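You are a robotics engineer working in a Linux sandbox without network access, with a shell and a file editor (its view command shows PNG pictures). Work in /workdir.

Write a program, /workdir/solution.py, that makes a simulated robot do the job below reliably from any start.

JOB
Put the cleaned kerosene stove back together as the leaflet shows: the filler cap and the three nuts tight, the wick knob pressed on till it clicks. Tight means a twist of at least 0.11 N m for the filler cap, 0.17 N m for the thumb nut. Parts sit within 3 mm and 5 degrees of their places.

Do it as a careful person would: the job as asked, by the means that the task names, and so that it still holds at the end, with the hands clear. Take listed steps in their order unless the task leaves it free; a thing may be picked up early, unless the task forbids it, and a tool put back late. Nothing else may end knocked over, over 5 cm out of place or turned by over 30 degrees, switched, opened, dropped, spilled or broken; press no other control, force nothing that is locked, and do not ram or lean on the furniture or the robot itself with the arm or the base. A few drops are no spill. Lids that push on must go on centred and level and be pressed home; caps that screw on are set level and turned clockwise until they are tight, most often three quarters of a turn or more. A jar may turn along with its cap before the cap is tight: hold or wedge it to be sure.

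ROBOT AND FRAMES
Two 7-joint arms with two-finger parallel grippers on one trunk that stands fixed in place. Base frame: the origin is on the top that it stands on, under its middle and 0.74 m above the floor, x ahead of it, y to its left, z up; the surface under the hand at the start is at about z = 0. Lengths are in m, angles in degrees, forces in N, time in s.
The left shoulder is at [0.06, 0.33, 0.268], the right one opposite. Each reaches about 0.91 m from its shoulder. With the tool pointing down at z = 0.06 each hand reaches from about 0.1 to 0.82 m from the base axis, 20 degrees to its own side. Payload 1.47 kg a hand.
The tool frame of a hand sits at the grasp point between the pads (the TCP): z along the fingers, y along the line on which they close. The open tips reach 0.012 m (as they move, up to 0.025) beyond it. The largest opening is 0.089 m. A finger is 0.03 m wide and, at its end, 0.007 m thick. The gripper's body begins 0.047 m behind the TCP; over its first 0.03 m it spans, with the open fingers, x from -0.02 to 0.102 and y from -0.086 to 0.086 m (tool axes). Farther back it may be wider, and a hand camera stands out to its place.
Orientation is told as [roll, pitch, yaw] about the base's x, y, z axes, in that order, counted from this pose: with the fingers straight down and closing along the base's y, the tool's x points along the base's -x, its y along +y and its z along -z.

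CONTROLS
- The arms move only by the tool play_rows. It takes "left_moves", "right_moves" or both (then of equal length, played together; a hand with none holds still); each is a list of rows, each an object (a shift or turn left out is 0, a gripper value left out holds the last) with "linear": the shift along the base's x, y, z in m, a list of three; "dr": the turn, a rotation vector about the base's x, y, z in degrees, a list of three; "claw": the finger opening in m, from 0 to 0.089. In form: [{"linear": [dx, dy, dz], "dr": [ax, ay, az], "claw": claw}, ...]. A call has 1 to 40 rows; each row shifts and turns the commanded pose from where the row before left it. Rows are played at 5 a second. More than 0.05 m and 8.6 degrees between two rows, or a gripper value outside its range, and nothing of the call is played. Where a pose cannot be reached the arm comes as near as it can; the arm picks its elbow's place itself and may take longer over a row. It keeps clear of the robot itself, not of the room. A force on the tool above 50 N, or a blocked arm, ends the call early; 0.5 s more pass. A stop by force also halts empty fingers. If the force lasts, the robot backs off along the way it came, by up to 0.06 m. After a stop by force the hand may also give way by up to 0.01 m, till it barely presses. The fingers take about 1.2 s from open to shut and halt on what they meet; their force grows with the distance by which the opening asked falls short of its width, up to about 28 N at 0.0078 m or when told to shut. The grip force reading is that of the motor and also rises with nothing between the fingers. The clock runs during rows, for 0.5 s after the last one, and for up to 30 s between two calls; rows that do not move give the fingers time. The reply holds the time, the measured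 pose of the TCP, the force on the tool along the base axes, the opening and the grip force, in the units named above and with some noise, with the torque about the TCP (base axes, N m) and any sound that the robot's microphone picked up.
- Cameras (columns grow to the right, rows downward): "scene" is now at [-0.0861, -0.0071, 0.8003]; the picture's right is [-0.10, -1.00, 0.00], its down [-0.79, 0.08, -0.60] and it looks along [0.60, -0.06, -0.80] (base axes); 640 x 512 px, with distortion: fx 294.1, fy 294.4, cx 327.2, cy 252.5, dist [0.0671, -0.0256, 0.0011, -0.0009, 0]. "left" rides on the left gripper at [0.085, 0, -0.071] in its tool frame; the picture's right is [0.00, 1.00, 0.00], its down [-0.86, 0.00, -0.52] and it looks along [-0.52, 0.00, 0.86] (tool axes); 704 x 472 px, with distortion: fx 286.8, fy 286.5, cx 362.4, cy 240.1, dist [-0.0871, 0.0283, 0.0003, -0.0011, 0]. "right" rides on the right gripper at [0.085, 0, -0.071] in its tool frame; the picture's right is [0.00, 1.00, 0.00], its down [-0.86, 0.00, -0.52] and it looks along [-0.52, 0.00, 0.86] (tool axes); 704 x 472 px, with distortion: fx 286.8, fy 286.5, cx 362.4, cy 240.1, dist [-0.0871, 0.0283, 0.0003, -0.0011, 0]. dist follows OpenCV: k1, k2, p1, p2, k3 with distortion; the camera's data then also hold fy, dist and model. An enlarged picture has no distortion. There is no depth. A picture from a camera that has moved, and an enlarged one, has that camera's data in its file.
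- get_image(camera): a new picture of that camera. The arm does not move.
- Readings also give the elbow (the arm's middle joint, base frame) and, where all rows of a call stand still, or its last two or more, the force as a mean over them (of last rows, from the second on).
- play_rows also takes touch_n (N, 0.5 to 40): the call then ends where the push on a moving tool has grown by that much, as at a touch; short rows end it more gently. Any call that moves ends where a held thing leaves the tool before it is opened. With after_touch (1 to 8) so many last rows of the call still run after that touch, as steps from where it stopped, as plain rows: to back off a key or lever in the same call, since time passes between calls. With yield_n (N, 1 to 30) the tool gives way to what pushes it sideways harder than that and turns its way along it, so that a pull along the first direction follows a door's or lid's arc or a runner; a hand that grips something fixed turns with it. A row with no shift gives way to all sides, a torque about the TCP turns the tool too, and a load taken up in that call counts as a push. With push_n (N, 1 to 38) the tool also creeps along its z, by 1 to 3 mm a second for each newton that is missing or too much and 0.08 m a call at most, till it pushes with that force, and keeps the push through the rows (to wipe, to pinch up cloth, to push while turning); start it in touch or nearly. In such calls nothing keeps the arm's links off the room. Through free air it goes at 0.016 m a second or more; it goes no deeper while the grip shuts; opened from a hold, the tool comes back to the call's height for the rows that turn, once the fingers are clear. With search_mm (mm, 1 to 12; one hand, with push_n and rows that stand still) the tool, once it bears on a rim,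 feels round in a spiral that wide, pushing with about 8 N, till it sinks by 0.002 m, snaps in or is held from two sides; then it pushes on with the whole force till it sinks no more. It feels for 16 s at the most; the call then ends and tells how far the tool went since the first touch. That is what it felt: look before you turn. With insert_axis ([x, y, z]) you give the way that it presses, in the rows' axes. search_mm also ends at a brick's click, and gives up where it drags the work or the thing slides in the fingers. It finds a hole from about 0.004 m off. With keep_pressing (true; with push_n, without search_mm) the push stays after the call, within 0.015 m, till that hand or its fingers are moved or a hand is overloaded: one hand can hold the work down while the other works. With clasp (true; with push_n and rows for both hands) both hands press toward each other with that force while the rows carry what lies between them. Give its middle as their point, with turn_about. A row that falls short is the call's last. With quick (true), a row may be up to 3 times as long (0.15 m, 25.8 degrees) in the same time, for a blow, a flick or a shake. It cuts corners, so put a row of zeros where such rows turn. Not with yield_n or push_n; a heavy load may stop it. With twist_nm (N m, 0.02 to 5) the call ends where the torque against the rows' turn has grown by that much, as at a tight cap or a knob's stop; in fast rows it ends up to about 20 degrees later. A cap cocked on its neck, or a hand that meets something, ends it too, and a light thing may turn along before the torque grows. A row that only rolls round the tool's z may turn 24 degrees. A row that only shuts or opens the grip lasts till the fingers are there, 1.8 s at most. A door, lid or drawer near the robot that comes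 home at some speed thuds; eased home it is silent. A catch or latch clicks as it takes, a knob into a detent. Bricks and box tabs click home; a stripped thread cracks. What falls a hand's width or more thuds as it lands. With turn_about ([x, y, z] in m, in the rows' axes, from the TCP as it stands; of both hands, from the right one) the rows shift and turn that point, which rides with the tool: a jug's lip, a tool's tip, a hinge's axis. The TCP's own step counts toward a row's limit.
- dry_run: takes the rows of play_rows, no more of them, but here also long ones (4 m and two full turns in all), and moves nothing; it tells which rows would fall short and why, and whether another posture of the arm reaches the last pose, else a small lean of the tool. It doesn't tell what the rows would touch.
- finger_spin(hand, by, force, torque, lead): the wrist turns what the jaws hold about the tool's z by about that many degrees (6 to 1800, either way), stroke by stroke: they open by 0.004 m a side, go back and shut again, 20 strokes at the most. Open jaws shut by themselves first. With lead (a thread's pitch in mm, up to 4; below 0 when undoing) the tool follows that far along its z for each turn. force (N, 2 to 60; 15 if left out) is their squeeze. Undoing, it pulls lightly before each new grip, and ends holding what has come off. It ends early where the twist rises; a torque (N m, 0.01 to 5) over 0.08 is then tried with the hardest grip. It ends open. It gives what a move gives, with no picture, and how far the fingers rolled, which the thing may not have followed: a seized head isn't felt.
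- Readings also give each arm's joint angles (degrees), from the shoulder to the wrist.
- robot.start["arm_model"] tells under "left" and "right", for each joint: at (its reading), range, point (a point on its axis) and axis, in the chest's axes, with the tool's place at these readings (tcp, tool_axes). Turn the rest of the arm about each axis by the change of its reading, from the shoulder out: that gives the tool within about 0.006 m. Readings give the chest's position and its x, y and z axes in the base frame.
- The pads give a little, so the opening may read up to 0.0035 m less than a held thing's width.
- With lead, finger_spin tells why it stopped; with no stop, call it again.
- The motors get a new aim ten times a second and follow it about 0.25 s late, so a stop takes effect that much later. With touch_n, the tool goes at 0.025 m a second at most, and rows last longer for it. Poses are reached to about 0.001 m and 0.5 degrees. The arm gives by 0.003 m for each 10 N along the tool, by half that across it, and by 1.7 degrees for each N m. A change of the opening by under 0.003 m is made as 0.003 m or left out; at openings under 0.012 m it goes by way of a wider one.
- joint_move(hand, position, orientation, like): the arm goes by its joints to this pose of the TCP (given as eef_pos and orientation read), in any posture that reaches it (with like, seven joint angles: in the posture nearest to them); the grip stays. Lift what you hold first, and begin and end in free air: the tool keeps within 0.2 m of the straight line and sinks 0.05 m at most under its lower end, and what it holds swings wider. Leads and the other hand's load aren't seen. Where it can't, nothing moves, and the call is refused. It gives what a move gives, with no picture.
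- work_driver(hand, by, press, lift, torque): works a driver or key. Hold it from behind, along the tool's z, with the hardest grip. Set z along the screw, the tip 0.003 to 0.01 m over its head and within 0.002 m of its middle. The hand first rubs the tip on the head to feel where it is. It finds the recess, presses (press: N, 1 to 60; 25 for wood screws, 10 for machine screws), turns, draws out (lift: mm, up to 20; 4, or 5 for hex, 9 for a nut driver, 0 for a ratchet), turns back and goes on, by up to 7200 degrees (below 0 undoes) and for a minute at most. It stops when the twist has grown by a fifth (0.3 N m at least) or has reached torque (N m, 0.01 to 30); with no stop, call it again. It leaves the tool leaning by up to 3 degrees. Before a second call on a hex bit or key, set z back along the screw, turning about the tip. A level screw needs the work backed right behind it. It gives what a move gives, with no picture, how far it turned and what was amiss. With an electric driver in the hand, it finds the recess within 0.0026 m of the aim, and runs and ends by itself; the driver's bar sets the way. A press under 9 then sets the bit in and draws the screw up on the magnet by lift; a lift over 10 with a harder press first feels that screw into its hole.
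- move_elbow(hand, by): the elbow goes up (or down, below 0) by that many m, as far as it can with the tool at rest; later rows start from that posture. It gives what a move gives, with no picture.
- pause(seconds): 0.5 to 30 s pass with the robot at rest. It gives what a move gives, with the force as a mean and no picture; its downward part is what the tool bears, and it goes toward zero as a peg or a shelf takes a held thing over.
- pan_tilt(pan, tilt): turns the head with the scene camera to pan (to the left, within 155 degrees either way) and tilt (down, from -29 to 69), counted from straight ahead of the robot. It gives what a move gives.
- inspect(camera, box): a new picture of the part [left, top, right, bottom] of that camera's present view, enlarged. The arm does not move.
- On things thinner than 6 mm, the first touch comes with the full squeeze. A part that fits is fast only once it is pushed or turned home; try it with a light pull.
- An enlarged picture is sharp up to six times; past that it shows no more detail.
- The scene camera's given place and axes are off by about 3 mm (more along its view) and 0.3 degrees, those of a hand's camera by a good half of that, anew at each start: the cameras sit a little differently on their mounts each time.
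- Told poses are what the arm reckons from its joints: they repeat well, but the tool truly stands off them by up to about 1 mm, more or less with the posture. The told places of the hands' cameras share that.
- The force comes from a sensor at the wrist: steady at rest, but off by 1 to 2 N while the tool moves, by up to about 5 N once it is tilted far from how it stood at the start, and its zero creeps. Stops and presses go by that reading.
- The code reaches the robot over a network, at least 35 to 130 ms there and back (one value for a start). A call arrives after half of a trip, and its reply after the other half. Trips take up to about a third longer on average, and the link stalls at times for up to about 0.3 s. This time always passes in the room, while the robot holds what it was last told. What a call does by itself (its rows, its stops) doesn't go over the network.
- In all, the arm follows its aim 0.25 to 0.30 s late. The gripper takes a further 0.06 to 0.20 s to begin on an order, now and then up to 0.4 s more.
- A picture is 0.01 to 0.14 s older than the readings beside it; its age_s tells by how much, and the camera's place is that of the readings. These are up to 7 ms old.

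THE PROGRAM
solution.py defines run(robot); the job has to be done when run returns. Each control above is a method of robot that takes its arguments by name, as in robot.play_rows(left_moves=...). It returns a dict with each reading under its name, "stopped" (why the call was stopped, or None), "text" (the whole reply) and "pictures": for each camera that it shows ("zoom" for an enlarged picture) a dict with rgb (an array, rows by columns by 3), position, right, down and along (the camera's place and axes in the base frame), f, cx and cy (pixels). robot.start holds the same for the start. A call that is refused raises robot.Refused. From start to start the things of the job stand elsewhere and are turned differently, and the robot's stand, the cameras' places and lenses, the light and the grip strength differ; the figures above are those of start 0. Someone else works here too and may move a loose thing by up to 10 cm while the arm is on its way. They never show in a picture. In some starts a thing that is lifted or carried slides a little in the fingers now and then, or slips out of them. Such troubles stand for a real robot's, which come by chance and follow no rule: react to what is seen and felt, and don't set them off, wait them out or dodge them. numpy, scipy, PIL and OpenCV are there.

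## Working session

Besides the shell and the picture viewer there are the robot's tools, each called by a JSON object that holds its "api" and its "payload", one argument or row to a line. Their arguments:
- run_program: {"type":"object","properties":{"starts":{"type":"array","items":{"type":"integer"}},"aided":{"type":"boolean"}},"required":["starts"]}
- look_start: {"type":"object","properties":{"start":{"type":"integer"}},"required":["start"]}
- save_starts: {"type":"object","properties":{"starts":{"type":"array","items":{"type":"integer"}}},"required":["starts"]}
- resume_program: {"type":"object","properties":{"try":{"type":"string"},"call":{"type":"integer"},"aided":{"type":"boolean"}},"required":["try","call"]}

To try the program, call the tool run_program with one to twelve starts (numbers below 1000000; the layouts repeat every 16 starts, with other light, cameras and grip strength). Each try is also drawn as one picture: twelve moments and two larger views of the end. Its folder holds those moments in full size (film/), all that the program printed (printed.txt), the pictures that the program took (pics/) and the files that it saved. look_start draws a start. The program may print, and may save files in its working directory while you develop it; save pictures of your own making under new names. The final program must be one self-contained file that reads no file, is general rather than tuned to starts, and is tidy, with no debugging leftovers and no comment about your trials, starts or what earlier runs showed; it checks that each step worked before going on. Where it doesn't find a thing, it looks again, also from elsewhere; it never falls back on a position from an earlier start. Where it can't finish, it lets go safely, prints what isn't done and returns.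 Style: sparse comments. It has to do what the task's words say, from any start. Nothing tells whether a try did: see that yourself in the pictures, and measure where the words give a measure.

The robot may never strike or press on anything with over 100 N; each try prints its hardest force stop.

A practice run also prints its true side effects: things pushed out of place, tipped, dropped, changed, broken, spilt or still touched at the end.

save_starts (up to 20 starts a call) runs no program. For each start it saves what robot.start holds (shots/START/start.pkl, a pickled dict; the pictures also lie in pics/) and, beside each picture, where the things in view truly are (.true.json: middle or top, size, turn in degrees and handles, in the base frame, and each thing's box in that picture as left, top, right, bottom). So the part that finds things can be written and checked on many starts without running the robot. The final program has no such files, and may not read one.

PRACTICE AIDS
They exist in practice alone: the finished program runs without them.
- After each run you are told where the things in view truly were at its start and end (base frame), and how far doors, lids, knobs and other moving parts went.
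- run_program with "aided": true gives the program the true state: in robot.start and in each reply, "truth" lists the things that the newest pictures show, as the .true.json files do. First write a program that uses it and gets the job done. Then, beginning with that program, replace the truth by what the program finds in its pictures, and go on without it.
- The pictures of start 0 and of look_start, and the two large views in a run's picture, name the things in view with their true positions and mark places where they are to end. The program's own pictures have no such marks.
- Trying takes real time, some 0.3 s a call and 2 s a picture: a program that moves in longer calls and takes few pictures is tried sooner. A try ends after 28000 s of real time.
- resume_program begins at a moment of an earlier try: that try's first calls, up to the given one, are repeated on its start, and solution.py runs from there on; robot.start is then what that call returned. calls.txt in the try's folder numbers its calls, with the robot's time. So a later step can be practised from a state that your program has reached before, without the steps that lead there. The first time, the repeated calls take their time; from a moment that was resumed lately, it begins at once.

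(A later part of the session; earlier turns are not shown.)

```bash
cd /workdir; cat runs/022_start74/printed.txt | cut -c1-240 | tail -n +121 | head -90
```

```text
  #113 l n5  [589.9, -50.5, 236.1] [0.0, 9.8, -172.7] F [-0.4, -0.3, 0.1] T [0.07, -0.05, 0.0] w 0.0 22.7   
   sits [0.648 0.086 1.142] 5.0 0.5 0.67
  #116 l n11  [518.5, 237.8, 235.5] [0.2, -0.1, -107.8] F [-0.3, -0.2, 0.0] T [0.04, -0.05, 0.0] w 0.0887 0.0   
  #117 l n5  [518.6, 237.5, 110.9] [-0.2, 0.3, -107.3] F [-0.2, 0.0, 0.1] T [0.0, -0.03, -0.01] w 0.0887 0.1   
  #119 l n14  [551.6, 175.5, 110.7] [-0.2, -0.2, 162.3] F [-0.2, 0.0, 0.2] T [0.01, -0.02, -0.01] w 0.0887 0.1   
  #121 l n4  [550.9, 175.0, 186.1] [-0.2, -0.2, 162.3] F [0.1, -0.3, 0.0] T [0.07, 0.03, -0.01] w 0.0887 0.0   
  #122 l n14  [488.8, 142.7, 185.6] [0.2, -0.1, 72.6] F [-0.1, -0.3, 0.2] T [0.04, -0.02, 0.0] w 0.0887 0.0   
  #123 l n3  [488.2, 142.3, 171.1] [0.2, -0.1, 72.6] F [-0.1, -0.1, 0.1] T [0.03, -0.02, 0.0] w 0.0887 0.0   
   study [0.503 0.19  0.014] 3 -> [0.504 0.191 0.016] 0.0 0.7
  #125 l n9  [504.6, 191.0, 171.3] [0.1, 0.0, 122.9] F [-0.3, -0.3, 0.1] T [0.07, -0.04, 0.0] w 0.0397 0.1   
  #126 l n5  [503.8, 191.0, 77.4] [-0.1, 0.2, 122.9] F [-0.2, 0.0, 0.1] T [0.01, -0.03, -0.01] w 0.0397 0.1   
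  #128 l n4  [503.7, 189.8, 58.8] [-0.1, 0.2, 122.9] F [-0.1, 0.0, 0.1] T [0.0, -0.01, 0.01] w 0.0397 0.1   
  #129 l n6 {'touch_n': 4} [503.4, 189.9, 41.9] [-0.1, 0.2, 122.9] F [-0.4, -0.6, 0.9] T [0.02, 0.0, 0.0] w 0.0397 0.0 stopped in row 6 (left hand): the force on the tool changed by as much as w stopped in row 6 (left hand): the force on th
  #130 l n3  [503.5, 189.9, 42.9] [-0.1, 0.2, 122.9] F [-0.3, -0.1, 0.1] T [0.03, -0.03, 0.01] w 0.0397 0.1   
  #131 l n1  [503.5, 189.9, 43.0] [-0.1, 0.2, 122.9] F [-0.1, -0.3, 0.2] T [0.05, -0.01, 0.01] w 0.0307 27.7   
  #132 l n3 {'touch_n': 18} [503.4, 189.8, 55.0] [-0.1, 0.2, 122.9] F [-0.3, 0.0, -0.2] T [0.02, -0.04, 0.0] w 0.0307 27.8   
  #133 l n3  [503.8, 189.5, 88.5] [-0.1, 0.2, 122.9] F [0.2, -0.1, 0.0] T [0.02, 0.03, 0.0] w 0.0307 28.2   
  #134 l n6  [503.4, 189.4, 242.6] [-0.1, 0.2, 122.9] F [-0.2, 0.0, 0.1] T [0.03, -0.02, -0.01] w 0.0307 27.9   
  #135 l n9  [449.3, 4.9, 243.6] [0.0, 0.1, 67.2] F [-0.2, 0.0, 0.2] T [0.01, -0.02, 0.01] w 0.0 22.8 stopped in row 9 (left hand): the held thing left the tool; the commanded p heard: thud | stopped in row 9 (left hand): the held thing lef
cap: it slipped out of the fingers
  #136 l n3  [449.4, 5.2, 249.1] [0.0, 0.1, 67.3] F [-0.4, -0.1, 0.0] T [0.03, -0.06, 0.0] w 0.0 22.7   
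  #137 l n5  [436.4, -10.2, 248.9] [0.0, 0.1, 50.0] F [0.0, 0.1, 0.0] T [0.0, 0.0, 0.0] w 0.0887 0.1   
  #139 l n14  [464.1, -7.8, 249.0] [0.1, 0.0, 140.2] F [-0.4, -0.1, -0.2] T [0.03, -0.05, 0.0] w 0.0887 0.0   
  #141 l n14  [460.8, 20.6, 249.2] [-0.1, -0.1, -129.7] F [-0.1, -0.2, -0.2] T [0.04, -0.02, 0.0] w 0.0887 0.0   
   sits [0.022 1.161 4.529] 5.1 0.25 0.21
  #144 l n6  [461.1, 21.7, 399.8] [-0.1, -0.1, -129.8] F [-0.2, -0.3, 0.0] T [0.06, -0.02, -0.01] w 0.0887 0.1   
  #145 l n20  [428.8, -100.0, 399.9] [0.1, 0.0, 90.0] F [0.0, 0.1, 0.0] T [0.01, -0.01, 0.01] w 0.0887 0.1   
  #147 l n25  [449.7, 134.8, 399.7] [0.0, -0.1, -89.9] F [0.0, -0.6, -0.1] T [0.1, 0.0, -0.02] w 0.0887 0.0   
   cand filler cap 149 [ 0.472 -0.003  0.073] -> [ 0.472 -0.004  0.073] 152 0.66 0.53 0.83 0.059
  #150 l n10  [420.2, 480.3, 399.7] [-0.2, -35.0, -76.4] F [0.0, -0.4, 0.4] T [0.1, -0.04, 0.03] w 0.0887 0.1   
  #151 l n4  [419.1, 479.5, 330.4] [-0.2, -35.1, -76.5] F [0.1, -0.1, 0.1] T [0.04, -0.03, 0.01] w 0.0887 0.1   
  #152 r n12  [503.1, -42.4, 329.8] [0.0, -0.2, 128.2] F [-0.7, -0.1, -0.2] T [0.02, -0.13, 0.01] w 0.0887 0.1   
  #153 r n6  [503.2, -42.9, 170.4] [0.0, 0.1, 128.2] F [-0.9, 0.0, 0.2] T [0.01, -0.15, 0.01] w 0.0887 0.0   
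  #155 r n4  [502.6, -42.4, 230.9] [-0.1, 0.1, 128.2] F [-0.3, -0.2, 0.1] T [0.03, -0.06, 0.02] w 0.0887 0.0   
  #156 r n14  [511.8, 26.3, 231.0] [0.1, 0.2, -141.6] F [-0.3, -0.2, -0.1] T [0.03, -0.06, 0.02] w 0.0887 0.0   
  #157 r n0 {'hand': 'right', 'by': 0.1} [511.2, 26.8, 230.5] [0.1, 0.2, -141.6] F [-0.6, 0.1, 0.1] T [-0.01, -0.11, 0.01] w 0.0887 0.1   
   elbow -0.052 -0.025 [22.3 21.3 19.5 90.2 -7.5 69.7  4.9]
  #159 r n14  [440.5, 35.1, 230.6] [0.2, -0.1, -51.6] F [-0.5, 0.0, -0.3] T [0.0, -0.09, 0.01] w 0.0887 0.0   
   study [ 0.472 -0.004  0.073] 152 -> [ 0.472 -0.002  0.074] 150.0 0.56
  #161 r n3  [440.4, 35.1, 235.3] [0.2, -0.1, -51.6] F [-0.8, 0.0, -0.4] T [0.0, -0.14, 0.02] w 0.0887 0.1   
  #162 r n23  [463.3, -0.5, 235.7] [-6.2, 40.1, 162.8] F [-0.2, 0.9, -0.1] T [-0.03, -0.05, -0.08] w 0.0403 0.0   
  #164 r n13  [463.0, -3.3, 127.9] [-6.8, 40.7, 162.2] F [-0.1, 0.8, 0.3] T [0.0, 0.0, -0.07] w 0.0403 0.0   
  #165 r n9 {'touch_n': 4} [463.8, -2.7, 93.6] [-6.8, 40.7, 162.2] F [-0.6, 0.3, 0.2] T [0.06, -0.06, -0.01] w 0.0403 0.0   
  #166 r n1  [463.8, -2.6, 93.7] [-6.8, 40.7, 162.2] F [-0.6, 0.4, 0.4] T [0.05, -0.09, -0.01] w 0.0307 27.7   
  #167 r n3 {'touch_n': 18} [463.6, -2.6, 104.8] [-6.8, 40.7, 162.2] F [-0.4, 0.7, -0.2] T [0.0, -0.09, -0.05] w 0.0307 28.8   
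  #168 r n5  [463.0, -2.9, 240.4] [-6.9, 40.8, 162.2] F [0.1, 0.7, -0.1] T [0.01, -0.02, -0.06] w 0.0307 28.3   
  #169 r n3  [464.0, -2.4, 255.3] [-6.9, 40.8, 162.2] F [-0.4, 0.8, 0.0] T [0.0, -0.05, -0.06] w 0.0307 28.1   
  #170 r n14  [587.1, -504.3, 255.5] [-0.1, -19.9, -179.9] F [-1.1, -0.7, -0.4] T [0.09, -0.15, -0.01] w 0.0307 27.7   
  #171 r n6  [587.2, -504.0, 75.8] [-0.1, -19.9, 179.9] F [-1.0, -0.7, -0.1] T [0.08, -0.14, -0.01] w 0.0307 28.3   
  #172 r n19 {'touch_n': 3} [587.5, -504.4, 32.0] [0.0, -19.9, 179.9] F [-1.1, -0.7, 0.0] T [0.1, -0.15, -0.01] w 0.0307 28.0 stopped in row 17 (right hand): the force on the tool changed by as much as stopped in row 17 (right hand): the fo
  #173 r n2  [587.5, -504.4, 32.0] [0.0, -19.9, 179.9] F [-1.0, -0.8, -0.2] T [0.1, -0.16, -0.01] w 0.0307 27.9   
  #174 r n1  [587.5, -504.3, 31.9] [0.0, -19.9, 179.9] F [-1.1, -0.7, -0.4] T [0.09, -0.14, -0.01] w 0.0397 0.1   
  #175 r n5 {'touch_n': 18} [587.3, -504.4, 57.1] [0.0, -19.9, 179.9] F [-1.0, -0.7, -0.4] T [0.08, -0.13, -0.01] w 0.0397 0.1   
  #176 r n3  [587.4, -504.0, 95.7] [0.0, -19.9, 179.9] F [-1.2, -0.6, -0.2] T [0.08, -0.17, -0.01] w 0.0397 0.0   
  #177 r n4  [587.0, -504.5, 172.7] [-0.1, -19.9, 180.0] F [-0.9, -0.3, -0.1] T [0.04, -0.13, 0.01] w 0.0397 0.0   
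  #178 r n12  [593.0, -457.6, 173.1] [-0.1, -0.2, -109.0] F [-1.0, -0.1, 0.0] T [0.01, -0.18, 0.02] w 0.0887 0.0   
  #180 r n14  [624.1, -519.4, 173.1] [-0.2, 0.1, 161.5] F [-0.9, -0.3, 0.0] T [0.06, -0.16, 0.02] w 0.0887 0.0   
  #181 r n4  [624.0, -520.7, 112.4] [0.0, -0.1, 161.5] F [-0.6, -0.2, -0.2] T [0.03, -0.11, 0.02] w 0.0887 0.0   
  #183 r n14  [560.3, -551.9, 112.7] [0.4, 0.0, 71.2] F [-0.7, -0.2, -0.4] T [0.04, -0.12, 0.02] w 0.0887 0.0   
  #184 r n0 {'hand': 'right', 'by': 0.1} [560.3, -551.7, 112.8] [0.4, 0.0, 71.3] F [-0.8, 0.1, 0.2] T [0.0, -0.15, 0.02] w 0.0887 0.2   
   elbow 0.061 0.036 [ -4.6  23.8 -21.4 107.1  10.7  51.4  77.6]
   study [ 0.577 -0.504  0.016] 90 -> [ 0.576 -0.5    0.016] 86.3 0.67
  #186 r n16  [575.9, -500.3, 113.0] [-0.2, -3.6, 179.7] F [-0.7, -0.3, 0.0] T [0.05, -0.12, 0.02] w 0.04 0.0   
  #187 r n3  [576.2, -499.7, 85.5] [-0.2, -3.7, 179.7] F [-1.0, -0.2, -0.1] T [0.04, -0.17, 0.02] w 0.04 0.0   
  #189 r n5  [575.8, -500.3, 64.8] [0.2, -2.5, 179.9] F [-0.9, -0.1, -0.1] T [0.02, -0.16, 0.02] w 0.04 0.1   
  #190 r n8 {'touch_n': 4} [576.0, -500.7, 34.9] [0.2, -2.6, 179.9] F [-1.3, 0.0, -0.2] T [0.01, -0.23, 0.02] w 0.04 0.0   
  #191 r n1  [576.0, -500.8, 35.0] [0.2, -2.5, 179.9] F [-1.1, 0.1, -0.1] T [-0.01, -0.2, 0.02] w 0.0307 27.4   
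  #192 r n3 {'touch_n': 18} [576.0, -500.8, 47.2] [0.2, -2.5, 179.9] F [-1.1, 0.0, -0.4] T [0.0, -0.2, 0.01] w 0.0307 27.6   
  #193 r n3  [575.5, -500.6, 80.1] [0.2, -2.6, 179.9] F [-0.9, 0.0, -0.3] T [-0.01, -0.17, 0.02] w 0.0307 28.1   
  #194 r n5  [575.9, -500.4, 185.1] [0.2, -2.6, 180.0] F [-1.0, 0.1, -0.2] T [-0.01, -0.17, 0.03] w 0.0307 28.1   
  #195 r n19  [385.3, 206.7, 184.7] [0.4, 0.1, -139.8] F [-0.6, 0.1, -0.6] T [-0.01, -0.13, 0.02] w 0.0307 28.1   
  #196 r n0 {'hand': 'right', 'by': 0.1} [385.6, 206.6, 185.0] [0.4, 0.1, -139.8] F [-1.0, -0.2, 0.0] T [0.04, -0.18, 0.02] w 0.0307 28.1   
   elbow -0.045 -0.025 [48.1 34.  15.  78.  -9.4 69.2 23.9]
  #197 r n5  [385.5, 205.9, 80.3] [0.1, 0.1, -139.8] F [-0.7, -0.3, -0.3] T [0.04, -0.14, 0.03] w 0.0307 28.1   
  #198 r n0 {'hand': 'right', 'by': 0.1} [385.5, 206.1, 80.6] [0.1, 0.1, -139.8] F [-0.8, -0.4, -0.4] T [0.07, -0.15, 0.02] w 0.0307 27.8   
   elbow -0.03 -0.03 [ 48.1  40.3  14.   85.6 -11.1  55.5  25.1]
  #199 r n19 {'touch_n': 3} [385.8, 206.2, 43.1] [0.1, 0.0, -139.8] F [-1.3, -0.2, 0.6] T [-0.02, -0.18, 0.02] w 0.0307 27.5 stopped in row 15 (right hand): the force on the tool changed by as much as stopped in row 15 (right hand): the for
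  #200 r n2  [385.9, 206.3, 43.1] [0.1, 0.1, -139.8] F [-1.1, 0.0, 0.4] T [-0.02, -0.17, 0.03] w 0.0307 27.4   
  #201 r n1  [385.8, 206.4, 43.1] [0.1, 0.1, -139.8] F [-1.1, 0.2, 0.2] T [0.01, -0.17, 0.03] w 0.04 0.3   
  #202 r n5 {'touch_n': 18} [385.5, 206.6, 67.7] [0.1, 0.1, -139.8] F [-1.0, -0.2, -0.2] T [0.05, -0.18, 0.02] w 0.04 0.1   
  #203 r n3  [385.1, 206.8, 100.3] [0.1, 0.1, -139.8] F [-0.5, 0.0, 0.0] T [0.0, -0.11, 0.02] w 0.04 0.1   
  #204 r n9  [380.5, 198.5, 329.9] [0.0, -0.2, -139.8] F [-1.0, 0.0, -0.4] T [0.01, -0.17, 0.03] w 0.04 0.1   
  #205 r n23  [420.6, -480.1, 330.1] [0.4, -35.1, 76.8] F [-0.1, 0.2, 0.0] T [-0.01, -0.03, -0.03] w 0.0887 0.0   
  #206 r n0 {'hand': 'right', 'by': 0.1} [420.6, -479.8, 330.1] [0.3, -35.1, 76.9] F [-0.2, 0.1, -0.1] T [0.0, -0.04, -0.04] w 0.0887 0.1   
   elbow -0.031 -0.031 [  0.5  -9.8 -38.5 112.3  25.6  90.9  63.2]
  #207 l n9  [403.8, 253.3, 329.8] [-0.2, 0.1, -110.5] F [-0.5, 0.0, 0.2] T [0.01, -0.07, 0.0] w 0.0887 0.0   
  #208 l n7  [404.2, 253.9, 120.1] [-0.1, 0.1, -110.9] F [-0.1, 0.0, 0.1] T [0.01, -0.01, -0.01] w 0.0887 0.1   
  #210 l n14  [433.0, 188.9, 120.2] [0.2, -0.3, 159.3] F [-0.2, -0.2, 0.1] T [0.04, -0.03, 0.0] w 0.0887 0.1   
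  #212 l n4  [433.1, 188.7, 180.0] [0.2, -0.2, 159.4] F [0.0, 0.0, 0.0] T [0.02, 0.0, 0.0] w 0.0887 0.0   
  #213 l n14  [369.7, 160.1, 180.2] [0.0, 0.1, 69.2] F [-0.5, -0.1, 0.2] T [0.04, -0.05, 0.0] w 0.0887 0.0   
```

```bash
cd /workdir/dev; cat a_geom.py b_shapes.py d_arm.py e_plan.py
```

```text
"""Reassembles the kerosene stove in the leaflet's order."""
import copy
import functools
import itertools
import re

import cv2
import numpy as np
from scipy import ndimage
from scipy.spatial.transform import Rotation

MM = 0.001
X, Y, Z = np.eye(3)
DOWN = np.diag([-1.0, 1.0, -1.0])


def unit(v):
    return v / (np.linalg.norm(v, axis=-1, keepdims=True) + 1e-12)


def pose(rot=np.eye(3), at=(0, 0, 0)):
    T = np.eye(4)
    T[:3, :3], T[:3, 3] = rot, at
    return T


def shift(x=0.0, y=0.0, z=0.0):
    return pose(at=(x, y, z))


def turn(axis, degrees):
    return Rotation.from_rotvec(np.asarray(axis, float) * np.radians(degrees)).as_matrix()


def spun(degrees):
    return pose(turn(Z, degrees))


def raised(T, height):
    return shift(z=height) @ T


def nudge(v):
    return pose(Rotation.from_rotvec(v[3:]).as_matrix(), v[:3])


def inv(T):
    return pose(T[:3, :3].T, -T[:3, :3].T @ T[:3, 3])


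def carry(T, points):
    return np.asarray(points) @ T[:3, :3].T + T[:3, 3]


def angle(a, b):
    return np.degrees(np.arccos(np.clip(unit(a) @ unit(b), -1, 1)))


def swing(a, b):
    """Smallest rotation that takes direction a to direction b."""
    axis = np.cross(a, b)
    if np.linalg.norm(axis) < 1e-9:
        axis = np.cross(a, X if abs(a[0]) < 0.9 else Y)
    return turn(unit(axis), angle(a, b))


def heading(degrees):
    return turn(Z, degrees) @ X


def bearing(v):
    return np.degrees(np.arctan2(v[1], v[0]))


def tilt(T):
    return angle(T[:3, 2], Z)


def gap(a, b):
    return float(np.hypot(*(a[:2] - b[:2])))


class Shape:
    """Turned profiles (x, y, [(r, z), ...]) and boxes (yaw, low, high), given in mm."""

    def __init__(self, turned=(), boxes=()):
        self.given, self.cones, self.skins, points, along = (turned, boxes), [], {}, [], []
        for x, y, profile in turned:
            centre, profile = np.array([x, y]) * MM, np.array(profile, float) * MM
            self.cones += [(*centre, *a, *(b - a)) for a, b in zip(profile, profile[1:])]
            for r, z in dict.fromkeys(map(tuple, profile[profile[:, 0] > 0])):
                a = np.linspace(0, 2 * np.pi, 96 if r > 0.04 else 48 if r > 0.005 else 16, endpoint=False)
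                points.append(np.c_[centre + r * np.c_[np.cos(a), np.sin(a)], a * 0 + z])
                along.append(np.c_[-np.sin(a), np.cos(a), a * 0] * r * a[1])
        self.cones = np.array(self.cones).reshape(-1, 6)
        self.boxes = [(turn(Z, yaw), np.array(low) * MM, np.array(high) * MM) for yaw, low, high in boxes]
        for rot, low, high in self.boxes:
            for k, corner in np.ndindex(3, 4):
                pick = np.roll([0, corner % 2, corner // 2], k)
                steps = np.linspace(0.1, 0.9, 6)[:, None] * np.eye(3)[k]
                points.append((low + (pick + steps) * (high - low)) @ rot.T)
                along.append(np.tile(rot[:, k] * (high - low)[k] / 6, (6, 1)))
        self.points, self.along = np.vstack(points), np.vstack(along)
        self.radius, self.height = np.hypot(*self.points[:, :2].T).max(), self.points[:, 2].max()
        self.size = np.hypot(self.radius, self.height / 2)

    def joined(self, other, at):
        """This shape with another one standing upright at a point of it."""
        (x, y, z), (turned, boxes) = at / MM, other.given
        return Shape([*self.given[0], *((x + u, y + v, np.add(profile, [0, z])) for u, v, profile in turned)],
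                     [*self.given[1], *((yaw, low + z * Z, high + z * Z) for yaw, low, high in boxes)])

    def middle(self, T):
        return carry(T, Z * self.height / 2)

    def posed(self, middle, rot):
        return pose(rot, middle) @ shift(z=-self.height / 2)

    def edges(self, eye):
        """Points and tangents of all rims, and of the walls' outlines as seen from eye."""
        walls = self.cones[(np.abs(self.cones[:, 5]) > 3.5 * MM) & (np.abs(self.cones[:, 4]) < 1e-6)]
        offset = eye[:2] - walls[:, :2]
        spread = np.arccos(np.minimum(walls[:, 2] / np.hypot(*offset.T), 1))
        a = np.arctan2(offset[:, 1], offset[:, 0])[:, None] + np.outer(spread, [-1, 1])
        sides = np.empty((len(walls), 2, 12, 3))
        sides[..., 0] = (walls[:, :1] + walls[:, 2:3] * np.cos(a))[..., None]
        sides[..., 1] = (walls[:, 1:2] + walls[:, 2:3] * np.sin(a))[..., None]
        sides[..., 2] = (walls[:, 3:4] + walls[:, 5:6] * np.linspace(0.08, 0.92, 12))[:, None]
        upward = np.outer(np.repeat(walls[:, 5] / 12, 24), Z)
        return np.vstack([self.points, sides.reshape(-1, 3)]), np.vstack([self.along, upward])

    def hides(self, eye, points, slack=0.3 * MM):
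        """Which of the points lie behind this shape as seen from eye."""
        ray = points - eye
        ray = np.where(np.abs(ray) < 1e-7, 1e-7, ray)
        end = 1 - slack / np.linalg.norm(ray, axis=1, keepdims=True)
        x, y, r, z, dr, dz = self.cones.T
        t0, dt = (z - eye[2]) / ray[:, 2:], dz / ray[:, 2:]
        ax, ay = eye[0] - x + ray[:, :1] * t0, eye[1] - y + ray[:, 1:2] * t0
        bx, by = ray[:, :1] * dt, ray[:, 1:2] * dt
        a, b, c = bx * bx + by * by - dr * dr + 1e-18, ax * bx + ay * by - r * dr, ax * ax + ay * ay - r * r
        square = b * b - a * c
        hidden = np.zeros(len(points), bool)
        for sign in (-1, 1):
            s = (-b + sign * np.sqrt(np.maximum(square, 0))) / a
            t = t0 + s * dt
            hidden |= ((square > 0) & (s >= 0) & (s <= 1) & (t > 0) & (t < end)).any(1)
        for rot, low, high in self.boxes:
            step = ray @ rot
            step = np.where(np.abs(step) < 1e-9, 1e-9, step)
            t = np.sort([(low - eye @ rot) / step, (high - eye @ rot) / step], axis=0)
            enter, leave = t[0].max(1), t[1].min(1)
            hidden |= (leave - enter > 1e-4) & (leave > 0) & (enter < end[:, 0])
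        return hidden

    def skin(self, spacing=2 * MM):
        """Points all over the surface."""
        def steps(length):
            return np.linspace(0, 1, int(np.ceil(length / spacing)) + 1)

        if spacing not in self.skins:
            points = []
            for x, y, r, z, dr, dz in self.cones:
                for s in steps(np.hypot(dr, dz)):
                    a = 2 * np.pi * steps(2 * np.pi * (r + s * dr))
                    points.append(np.c_[np.cos(a), np.sin(a), 0 * a] * (r + s * dr) + [x, y, z + s * dz])
            for rot, low, high in self.boxes:
                grid = np.stack(np.meshgrid(*map(steps, high - low)), -1).reshape(-1, 3)
                points.append((low + grid[((grid == 0) | (grid == 1)).any(1)] * (high - low)) @ rot.T)
            self.skins[spacing] = np.vstack(points)
        return self.skins[spacing]


def tube(inner, outer, height, beads=()):
    return [(inner, 0), *((outer, z) for z in (0, *beads, height)), (inner, height), (inner, 0)]


def peg(radius, foot, top, chamfer):
    return [(radius, foot), (radius, top - chamfer), (radius - chamfer, top), (0, top)]


def polar(radius, degrees):
    return radius * heading(degrees)[:2]


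RODS = [polar(88, a) for a in (30, 150, 270)]
NECK, SPINDLE = polar(84, 90), polar(84, 210)
TANK = Shape([(0, 0, [(110, 0), (110, 51.5), (103, 60), (0, 60)]),
              (0, 0, [(49.3, 60), (49.3, 65.2), (47.5, 67), (43.7, 67), (43.7, 60)]),
              (0, 0, peg(21.5, 60, 100, 2)), (0, 0, peg(16.35, 100, 108, 1.5)),
              (*NECK, [(11.4, 60), (11.4, 72), (10.3, 73.2), (8.9, 73.2), (0, 73.2)]),
              (*SPINDLE, [(7, 60), (7, 64), (0, 64)]), (*SPINDLE, peg(3, 64, 76, 1)),
              *((*rod, [(3, 60), (3, 172), (2.9, 172), (2.9, 185.6), (2, 187), (0, 187)]) for rod in RODS)])
PLATE = Shape([(0, 0, tube(56, 109.8, 4)), *((*rod, [(3.6, 4), (3.6, 3.9)]) for rod in RODS)],
              [(a, (r0, -2, z0), (r1, 2, 34)) for a in (90, 210, 330) for r0, r1, z0 in ((36.5, 64, 25), (64, 105, 4))])
KNOB = Shape([(0, 0, [(0, 12), (3.1, 12), (3.1, 0), (12.7, 0), (12.7, 16.6), (11.4, 17.9), (0, 17.9)])])
CAP = Shape([(0, 0, [(0, 13), (12, 13), (12, 0), (15.2, 0), (15.2, 15.7), (0, 15.7)])])
RING = Shape([(0, 0, [(22, 0), (26, 0), (26, 43.8), (24.9, 45), (22, 45), (22, 0)])])
GUIDE = Shape([(0, 0, tube(26.45, 30, 38))])
INNER = Shape([(0, 0, [(0, 63), (17, 63), (17, 0), (20, 0), (20, 63)]), (0, 0, [(20, 63), (23, 63), (23, 66), (0, 70)])])
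OUTER = Shape([(0, 0, tube(26.5, 30, 68))])
CHIMNEY = Shape([(0, 0, tube(49.7, 52.9, 106, (18, 88)))])
POST = Shape([(0, 0, tube(3.5, 8, 112))])
NUT = Shape([(0, 0, [(3.3, 0), (7.25, 0), (7.25, 4)]), (0, 0, [(7.25, 4), (12.5, 4), (12.5, 14), (3.3, 14), (3.3, 0)])])
REVERSIBLE = GUIDE, OUTER, CHIMNEY, POST
LEAFLET = Shape(boxes=[(0, (-195, -212, 30 * k), (-15 * k, 212, 30 * k + 30)) for k in range(9)])
LEDGE = np.linspace([-134, -210, 265], [-134, 210, 265], 22) * MM


def finger_tip(opening):
    """How far the fingertips reach beyond the TCP at this opening."""
    return float(np.interp(opening / MM, [4, 20, 35, 55, 70, 89], [24.8, 25.3, 24.7, 22.5, 19.5, 12.4])) * MM


@functools.lru_cache(None)
def gripper(opening_mm):
    """The fingers, the body and the camera of a hand, in the tool's frame."""
    half, tip, wide = opening_mm / 2, finger_tip(opening_mm * MM) / MM, 65 + opening_mm / 4

    def pair(*blocks):
        return [(yaw, (-x, y0, z0), (x, y1, z1)) for yaw in (0, 180) for x, y0, y1, z0, z1 in blocks]

    fingers = pair((12.5, half, half + 7, tip - 2, tip), (15, half, half + 7, tip - 39, tip - 2),
                   (8, half + 7, half + 13, tip - 39, tip - 8), (13, half, half + 17, tip - 52, tip - 39))
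    body = pair((14, half + 10, half + 38, tip - 66, tip - 48), (16, 40, wide, -110, tip - 64), (20, 0, 55, -90, -47),
                (37, 0, 55, -160, -90), (48, 0, 48, -300, -160))
    camera = [(0, (20, -25, -105), (102, 25, -58)), (0, (-58, -18, -130), (-35, 18, -85))]
    return Shape(boxes=fingers), Shape(boxes=body), Shape(boxes=camera)


def fingertips(opening):
    half, tip = opening / MM / 2, finger_tip(opening) / MM
    return Shape(boxes=[(yaw, (-12, half + 2, tip - 1), (12, half + 7, tip)) for yaw in (0, 180)])


OPEN, WRIST, LINKS = 0.089, 0.247, np.array([0.2977, 0.3512])


class Retry(Exception):
    """A step went wrong in a way that a fresh look may mend."""


class GiveUp(Exception):
    """The job cannot be finished."""


def upright(yaw, at=(0, 0, 0)):
    return pose(turn(Z, yaw) @ DOWN, at)


def lean_and_yaw(T):
    lean = swing(-Z, T[:3, 2])
    return Rotation.from_matrix(lean).as_rotvec(), bearing(lean.T @ T[:3, :3] @ DOWN @ X)


def difference(a, b):
    return b[:3, 3] - a[:3, 3], Rotation.from_matrix(b[:3, :3] @ a[:3, :3].T).as_rotvec(degrees=True)


def between(a, b, share):
    move, spin = difference(a, b)
    return pose(turn(spin, share) @ a[:3, :3], a[:3, 3] + share * move)


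class Arm:
    """One arm with its camera. aim is the commanded pose, grasp the tool's pose in the frame of the part that
    it holds, free the height above which the hand may move sideways, ledge the leaflet's top edge."""

    def __init__(self, robot, name):
        self.robot, self.name, self.side = robot, name, 1 if name == "left" else -1
        self.shoulder = np.add(robot.start["chest position"], robot.start["arm_model"][name]["point"][0])
        self.heard = ""
        self.read(robot.start)
        self.aim, self.mount, self.moving = self.pose, np.zeros(6), False
        self.other = self.table = self.ledge = self.part = self.grasp = self.grip = None
        self.free = 0.0
        self.lens = robot.start["pictures"][name]
        self.eye = inv(self.pose) @ View(self.lens, self.mount).told

    def read(self, reply):
        if self.name + "_eef_pos" in reply:
            at, turned, self.force, self.torque, self.opening, self.joints, self.elbow = (
                np.array(reply[f"{self.name}_{key}"])
                for key in ("eef_pos", "orientation", "wrist_force", "torque", "gripper_width", "joint angles", "elbow"))
            self.pose = pose(Rotation.from_euler("xyz", turned, degrees=True).as_matrix() @ DOWN, at)
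            self.opening = float(self.opening)
        self.heard += "".join(re.findall(r"heard:(.*)", reply["text"]))
        return reply

    def look(self, point=None, half=None):
        """An enlarged picture round a point, or the whole view."""
        self.settle()
        size = np.array(self.lens["rgb"].shape[1::-1])
        low, high = np.zeros(2), size
        if point is not None:
            q = carry(inv(self.pose @ self.eye), point)
            K = np.array([[self.lens["f"], 0, self.lens["cx"]], [0, self.lens["f"], self.lens["cy"]], [0, 0, 1]])
            uv = cv2.projectPoints(q[None], np.zeros(3), np.zeros(3), K, np.asarray(self.lens["dist"], float))[0].ravel()
            span = size / 2 * np.clip(2 * half * self.lens["f"] / max(q[2], 0.03) / size[1], 1 / 6, 1)
            low = np.clip(uv - span, 0, size - 2 * span)
            high = low + 2 * span
        reply = self.read(self.robot.inspect(camera=self.name, box=[int(v) for v in (*low, *high)]))
        view = View(reply["pictures"]["zoom"], self.mount, table=self.table)
        view.hands = self.hand()[:2] + self.other.hand()
        return view

    def hand(self):
        return [(shape, self.pose) for shape in gripper(round(self.opening / MM))]

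    def stretch(self, T):
        """Distance from the shoulder to the wrist that a tool pose takes; the arm spans 0.649 m."""
        axis = T[:3, 2]
        v = T[:3, 3] - WRIST * axis - self.shoulder
        return np.hypot(v @ axis, np.linalg.norm(v - (v @ axis) * axis) - 0.076)

    def outward(self, point):
        return bearing(point - self.shoulder)

    def winding(self, T):
        """The tool's yaw counted from the arm's direction; the wrist has its stop near 0 and 360."""
        return (lean_and_yaw(T)[1] - self.outward(T[:3, 3])) % 360

    def posture(self, T):
        """The joint angles for a tool pose, with the elbow at its highest."""
        axis = T[:3, 2]
        forearm = hub = T[:3, 3] - WRIST * axis - self.shoulder
        for _ in range(2):
            wrist = hub - 0.076 * unit(forearm - (forearm @ axis) * axis)
            span = np.linalg.norm(wrist)
            corners = np.degrees(np.arccos(np.clip((span ** 2 + LINKS ** 2 - LINKS[::-1] ** 2) / (2 * span * LINKS), -1, 1)))
            upper, lower = angle(wrist, Z) + [-1, 1] * (corners + [10.2, 12.8])
            frame = turn(Z, bearing(wrist)) @ turn(Y, lower)
            forearm = frame[:, 2]
        first, fifth, last = self.side * np.array([-bearing(wrist), -bearing(axis @ frame), bearing(forearm @ T[:3, :3])])
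        return np.array([first, upper, 0, lower - upper, fifth, angle(axis, forearm), last])

    def clearance(self, joints):
        """The room between the upper arm, which bulges to its inner side, and the leaflet's top edge."""
        frame = pose(turn(Z, -self.side * joints[0]) @ turn(Y, joints[1]), self.shoulder)
        edge = carry(inv(frame), self.ledge) * [1, -self.side, 1]
        return np.linalg.norm(edge - np.clip(edge, [0, 0, 0.1], [0, 0.04, 0.25]), axis=1).min() - 0.08

    def effort(self, T, rise=0.0):
        """A cost for a tool pose that has to be left upward; infinite where the arm cannot do so."""
        stretch, off, lean = max(self.stretch(T), self.stretch(raised(T, rise))), abs(self.winding(T) - 180), angle(T[:3, 2], -Z)
        if stretch > 0.638 or off > 135 or gap(T[:3, 3], self.shoulder) < 0.2:
            return np.inf
        joints = self.posture(T)
        room, (bend, roll, pitch, spin) = self.clearance(joints), np.abs(joints[3:])
        if room < 5 * MM or bend > 170 or roll > 75 and pitch > 15 or spin > 165:
            return np.inf
        strain = np.array([(stretch - 0.6) / 0.04, (0.02 - room) / 0.008, (bend - 160) / 10, (25 - pitch) / 15])
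        return np.maximum(strain, 0).sum() + (off / 135) ** 4 + (lean / 30) ** 2

    def within_reach(self, T, limit=0.62):
        while self.stretch(T) > limit and gap(T[:3, 3], self.shoulder) > 0.3:
            T = pose(at=-0.003 * heading(self.outward(T[:3, 3]))) @ T
        return T

    def ascent(self, T, height):
        """Poses from T up to a height, as straight as the reach allows."""
        rise, limit = height - T[2, 3], max(self.stretch(T), 0.625)
        if rise < MM:
            return [T]
        middle, top = (self.within_reach(raised(T, share * rise), limit) for share in (0.5, 1))
        return [T, middle, top] if gap(top[:3, 3], T[:3, 3]) > 5 * MM else [T, top]

    def lift_elbow(self):
        """The elbow drifts sideways in time, which brings the upper arm down on to things."""
        wrist = carry(self.pose, -WRIST * Z)
        aside = (self.elbow - self.shoulder) @ heading(self.outward(wrist) + 90)
        if abs(aside) > 0.03:
            self.read(self.robot.move_elbow(hand=self.name, by=0.1))
            print('   elbow', round(aside, 3), round((self.elbow - self.shoulder) @ heading(self.outward(wrist) + 90), 3), self.joints)

    def path(self, goal, step=0.045, swivel=8.0, start=None):
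        """Poses along a straight line to goal that turn the wrist the way round that it can."""
        start = self.aim if start is None else start
        (lean0, yaw0), (lean1, yaw1) = lean_and_yaw(start), lean_and_yaw(goal)
        spin = (yaw1 - yaw0 + 180) % 360 - 180
        if abs(spin) > 20:
            wound = self.winding(start)
            if np.allclose(start[:3, :3], self.aim[:3, :3]):
                wound += 360 * round((180 + self.side * self.joints[6] - wound) / 360)
            spin += 360 * round((self.winding(goal) - wound - spin) / 360)
        move = goal[:3, 3] - start[:3, 3]
        if np.linalg.norm(move) < 1.5 * MM and np.linalg.norm(lean1) < 0.01 and np.linalg.norm(lean0) < 0.01:
            swivel *= 2
        sweep = np.hypot(spin, np.degrees(np.linalg.norm(lean1 - lean0))) + abs(spin) * np.linalg.norm(lean1) ** 2 / 4
        count = int(np.ceil(max(np.linalg.norm(move) / step, sweep / swivel, 1)))
        return [pose(Rotation.from_rotvec(lean0 + s * (lean1 - lean0)).as_matrix() @ turn(Z, yaw0 + s * spin) @ DOWN,
                     start[:3, 3] + s * move) for s in np.arange(1, count + 1) / count]

    def play(self, poses, claw=None, **options):
        """Runs through the poses; returns whether something stopped the tool early."""
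        for first in range(0, len(poses), 40):
            part = [self.aim, *poses[first:first + 40]]
            rows = [dict(zip(("linear", "dr"), (v.tolist() for v in difference(a, b)))) for a, b in zip(part, part[1:])]
            if claw is not None:
                rows[0]["claw"] = float(np.clip(claw, 0, OPEN))
            stopped = self.read(self.robot.play_rows(**{self.name + "_moves": rows}, **options))["stopped"]
            self.follow(part, stopped)
            if self.part and self.opening < self.grip - 2.5 * MM:
                self.part.lose(self.pose[:3, 3])
                self.part = None
                raise Retry("it slipped out of the fingers")
            if stopped:
                return True
        return False

    def follow(self, poses, stopped):
        """Keeps aim up to date after a call."""
        def error(T):
            move, spin = difference(T, self.pose)
            return np.linalg.norm(move) + MM * np.linalg.norm(spin)

        self.aim, self.moving = poses[-1], bool(stopped) or len(poses) < 3 or poses[-3] is not poses[-1]
        if stopped:
            self.aim = min((between(a, b, s) for a, b in zip(poses, poses[1:]) for s in np.linspace(0, 1, 11)), key=error)
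        if "measured" in (stopped or "") or error(self.aim) > 3 * MM + 0.8 * MM * np.linalg.norm(self.force):
            self.aim = self.pose

    def settle(self):
        """Waits till the tool is at rest; returns the force on it."""
        if self.moving:
            self.play([self.aim] * 2)
        return self.force

    def go(self, *goals, claw=None):
        """A move through free air."""
        for goals in (goals, goals[-1:]):
            poses = []
            for goal in goals:
                poses += poses[-1:] + self.path(goal, start=poses[-1] if poses else None)
            if self.play(poses + poses[-1:] * 2, claw):
                self.free = min(self.aim[2, 3] + 0.1, 0.4)
                raise Retry("the hand was stopped on its way")
            self.aim = between(self.aim, self.pose, 0.7)
            self.lift_elbow()
            move, spin = difference(self.pose, goals[-1])
            if np.linalg.norm(move) < 3 * MM and np.linalg.norm(spin) < 2:
                return
        self.untangle()
        raise Retry("the hand fell short of its goal")

    def untangle(self):
        """Takes the arm up and, by its joints, into its usual posture."""
        self.play(self.path(self.ascent(self.aim, 0.36)[-1]))
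        at = self.pose[:3, 3] * [1, 1, 0] + 0.42 * Z
        goal = self.within_reach(upright(self.outward(at) + 180, at), 0.58)
        self.read(self.robot.joint_move(hand=self.name, position=goal[:3, 3].tolist(), orientation=[0, 0, lean_and_yaw(goal)[1]],
                                        like=self.posture(goal).tolist()))
        self.aim = self.pose

    def steer(self, goal, point=np.zeros(3)):
        """A small, exact move: the measured place of a point of the tool decides."""
        for _ in range(3):
            poses = self.path(goal, 0.01, 3)
            self.play(poses + poses[-1:] * 2)
            self.aim = between(self.aim, self.pose, 0.7)
            if np.linalg.norm((carry(goal, point) - carry(self.pose, point)) * [1, 1, 0.6]) < 0.8 * MM:
                break

    def step(self, move):
        return self.play([pose(at=move) @ self.aim] * 3)

    def feel(self, height, force=5.0, step=0.005):
        """A slow move up or down that ends at a touch; returns whether it did."""
        return self.play(self.path(raised(self.aim, height), step), touch_n=force)

    def push(self, force, **options):
        """Creeps down until the tool bears on something with this force."""
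        self.play([self.aim] * 5, push_n=force, insert_axis=[0, 0, -1], **options)
        self.aim = self.pose

    def jaws(self, opening):
        self.part = None
        self.play([self.aim], claw=opening)

    def clasp(self, part):
        self.jaws(0)
        if not -5 * MM < self.opening - part.width < 2 * MM:
            raise Retry("the fingers did not close on it")
        self.grip = self.opening

    def unload(self, rest):
        """Gives way until the force is about what it was at rest."""
        for _ in range(5):
            load = self.settle() - rest
            if np.linalg.norm(load) < 2.5:
                break
            self.step(np.clip(load * [0.25, 0.25, 0.4], -3, 3) * MM)

    def twist(self, point):
        """The torque on the tool about the vertical through a point."""
        force = self.settle()
        return (self.torque + np.cross(self.pose[:3, 3] - point, force))[2]

    def withdraw(self, gently=0.025):
        """Straight up into free air, at first by feel."""
        height = self.free - self.aim[2, 3]
        if height > MM and self.feel(min(height, gently), 18):
            raise Retry("the hand caught on something")
        poses, self.free = self.ascent(self.aim, self.free)[1:], 0.0
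        if poses:
            self.go(*poses)


class Part:
    """A loose part. Jaws close across hold (mm, in the part's frame) and reach depth beyond it; entry is the
    height at which it meets what guides it, seat the one at which it ends."""

    def __init__(self, name, shape, tint, hold, depth, width, places, entry, seat, twist=0.0):
        self.name, self.shape, self.tint, self.places, self.twist = name, shape, tint, places, twist
        self.hold, self.depth, self.width, self.entry, self.seat = (np.array(v) * MM for v in (hold, depth, width, entry, seat))
        self.spins = np.arange(0, 360, 120 if shape is PLATE else 10)
        self.opening, self.release = self.width + 10 * MM, self.width + (4 if shape is CHIMNEY else 9) * MM
        self.at = self.place = self.last = None
        self.doubtful = self.done = self.clicked = False
        self.ghosts, self.tries = [], 0

    def grasps(self):
        """Costs and tool poses in the part's frame, the cheapest first."""
        back = self.depth - finger_tip(self.width)
        choices = itertools.product(range(-140, 141, 10), (0, 2, 4), (0, -5, 5), (0, 180)[:1 + self.hold[:2].any()])
        grasps = [(abs(lean) / 15 + less / 3 + abs(aside) / 5,
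                   pose(turn(Z, flip) @ turn(Y, lean) @ DOWN, self.hold) @ shift(aside * MM, 0, back - less * MM))
                  for lean, less, aside, flip in choices if abs(lean) > 90 or not aside]
        return sorted(grasps, key=lambda choice: choice[0])

    def lowest(self, T):
        return carry(T, self.shape.points)[:, 2].min()

    def stature(self, rot):
        return np.ptp(self.shape.points @ rot[2])

    def tidied(self, T):
        """The pose upright if it nearly is; a round part's x axis in the plane of its lean."""
        axis, middle = T[:3, 2], self.shape.middle(T)
        if self.shape is PLATE:
            return pose(swing(axis, Z) @ T[:3, :3], T[:3, 3]) if tilt(T) < 1.2 else T
        axis = -axis if self.shape in REVERSIBLE and axis[2] < 0 else axis
        return self.shape.posed(middle, turn(Z, bearing(axis)) @ turn(Y, angle(axis, Z) * (angle(axis, Z) > 3)))

    def lose(self, point):
        self.at, self.place, self.last = None, None, point


def make_parts():
    centre = [np.zeros(2)]
    return [Part("wick knob", KNOB, "dark", (0, 0, 10), 6, 26, [SPINDLE], 76, 64),
            Part("filler cap", CAP, "red", (0, 0, 9), 5, 30, [NECK], 73, 62, twist=0.11),
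            Part("wick ring", RING, "pale", (0, 0, 33), 12, 52, centre, 100, 60),
            Part("wick guide", GUIDE, "brass", (0, 0, 27), 11, 60, centre, 105, 60),
            Part("inner flame tube", INNER, "pale", (0, 0, 64.5), 12, 46, centre, 108, 100),
            Part("outer flame tube", OUTER, "dark", (0, 0, 54), 14, 60, centre, 105, 98),
            Part("chimney", CHIMNEY, "dark", (0, 50.2, 94), 12, 5.5, centre, 67, 60),
            *(Part("spacer post", POST, "pale", (0, 0, 90), 16, 16, RODS, 187, 60) for _ in RODS),
            Part("top plate", PLATE, "dark", (0, 70.75, 29), 16, 68.5, centre, 187, 172),
            *(Part("thumb nut", NUT, "brass", (0, 0, 9), 3.5, 25, RODS, 187, 176, twist=0.17) for _ in RODS)]


class Terrain:
    """The heights of known things on a 1 mm grid, widened by several margins."""
    CORNER, CELLS = np.array([0.0, -0.8]), np.array([900, 1600])

    def __init__(self, things):
        heights = np.zeros(self.CELLS, np.float32)
        for shape, T in things:
            points = carry(T, shape.skin())
            np.maximum.at(heights, self.cells(points), points[:, 2])
        self.maps = {}
        for margin in range(2, 17, 2):
            heights = self.maps[margin] = cv2.dilate(heights, cv2.getStructuringElement(cv2.MORPH_ELLIPSE, (5, 5)))

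    def cells(self, points):
        return tuple(np.moveaxis(np.clip(((points[..., :2] - self.CORNER) / MM + 0.5).astype(int), 0, self.CELLS - 1), -1, 0))

    def height(self, point):
        return self.maps[2][self.cells(point)]

    def headroom(self, poses, points, margins):
        """How far the points stay above everything, for each margin and pose."""
        poses = np.asarray(poses)
        points = points @ poses[:, :3, :3].transpose(0, 2, 1) + poses[:, None, :3, 3]
        cells = self.cells(points)
        return np.array([(points[..., 2] - self.maps[margin][cells]).min(1) for margin in margins])

    def crowding(self, poses, opening):
        """A cost for bringing the hand straight down to each of the poses; infinite where it would touch."""
        fingers, *rest = (shape.skin(6 * MM) for shape in gripper(round(opening / MM)))
        tight = np.vstack([self.headroom(poses, fingers, (2, 4)) < 1 * MM,
                           self.headroom(poses, np.vstack(rest), (4, 8, 16)) < np.c_[[3, 6, 12]] * MM])
        return np.where(tight, np.c_[[np.inf, 1.0, np.inf, 2.0, 0.7]], 0).sum(0)

    def costs(self, arm, part, T, grasp, opening, rise):
        """The cost of the grasp at each spin about the axis of the part at T, from up to rise above."""
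        poses = np.array([T @ spun(a) @ grasp for a in part.spins])
        cost = np.array([arm.effort(P, rise) if -P[2, 2] > np.cos(np.radians(52)) else np.inf for P in poses])
        able = np.isfinite(cost)
        if able.any():
            cost[able] += self.crowding(poses[able], opening)
        return cost


def strokes(cost):
    """For each spin, how many steps a clockwise turn can go on from there."""
    able = np.isfinite(cost)
    return np.array([np.argmin(np.r_[np.roll(able, -1 - i)[::-1], False]) - 1 for i in range(len(able))])
```

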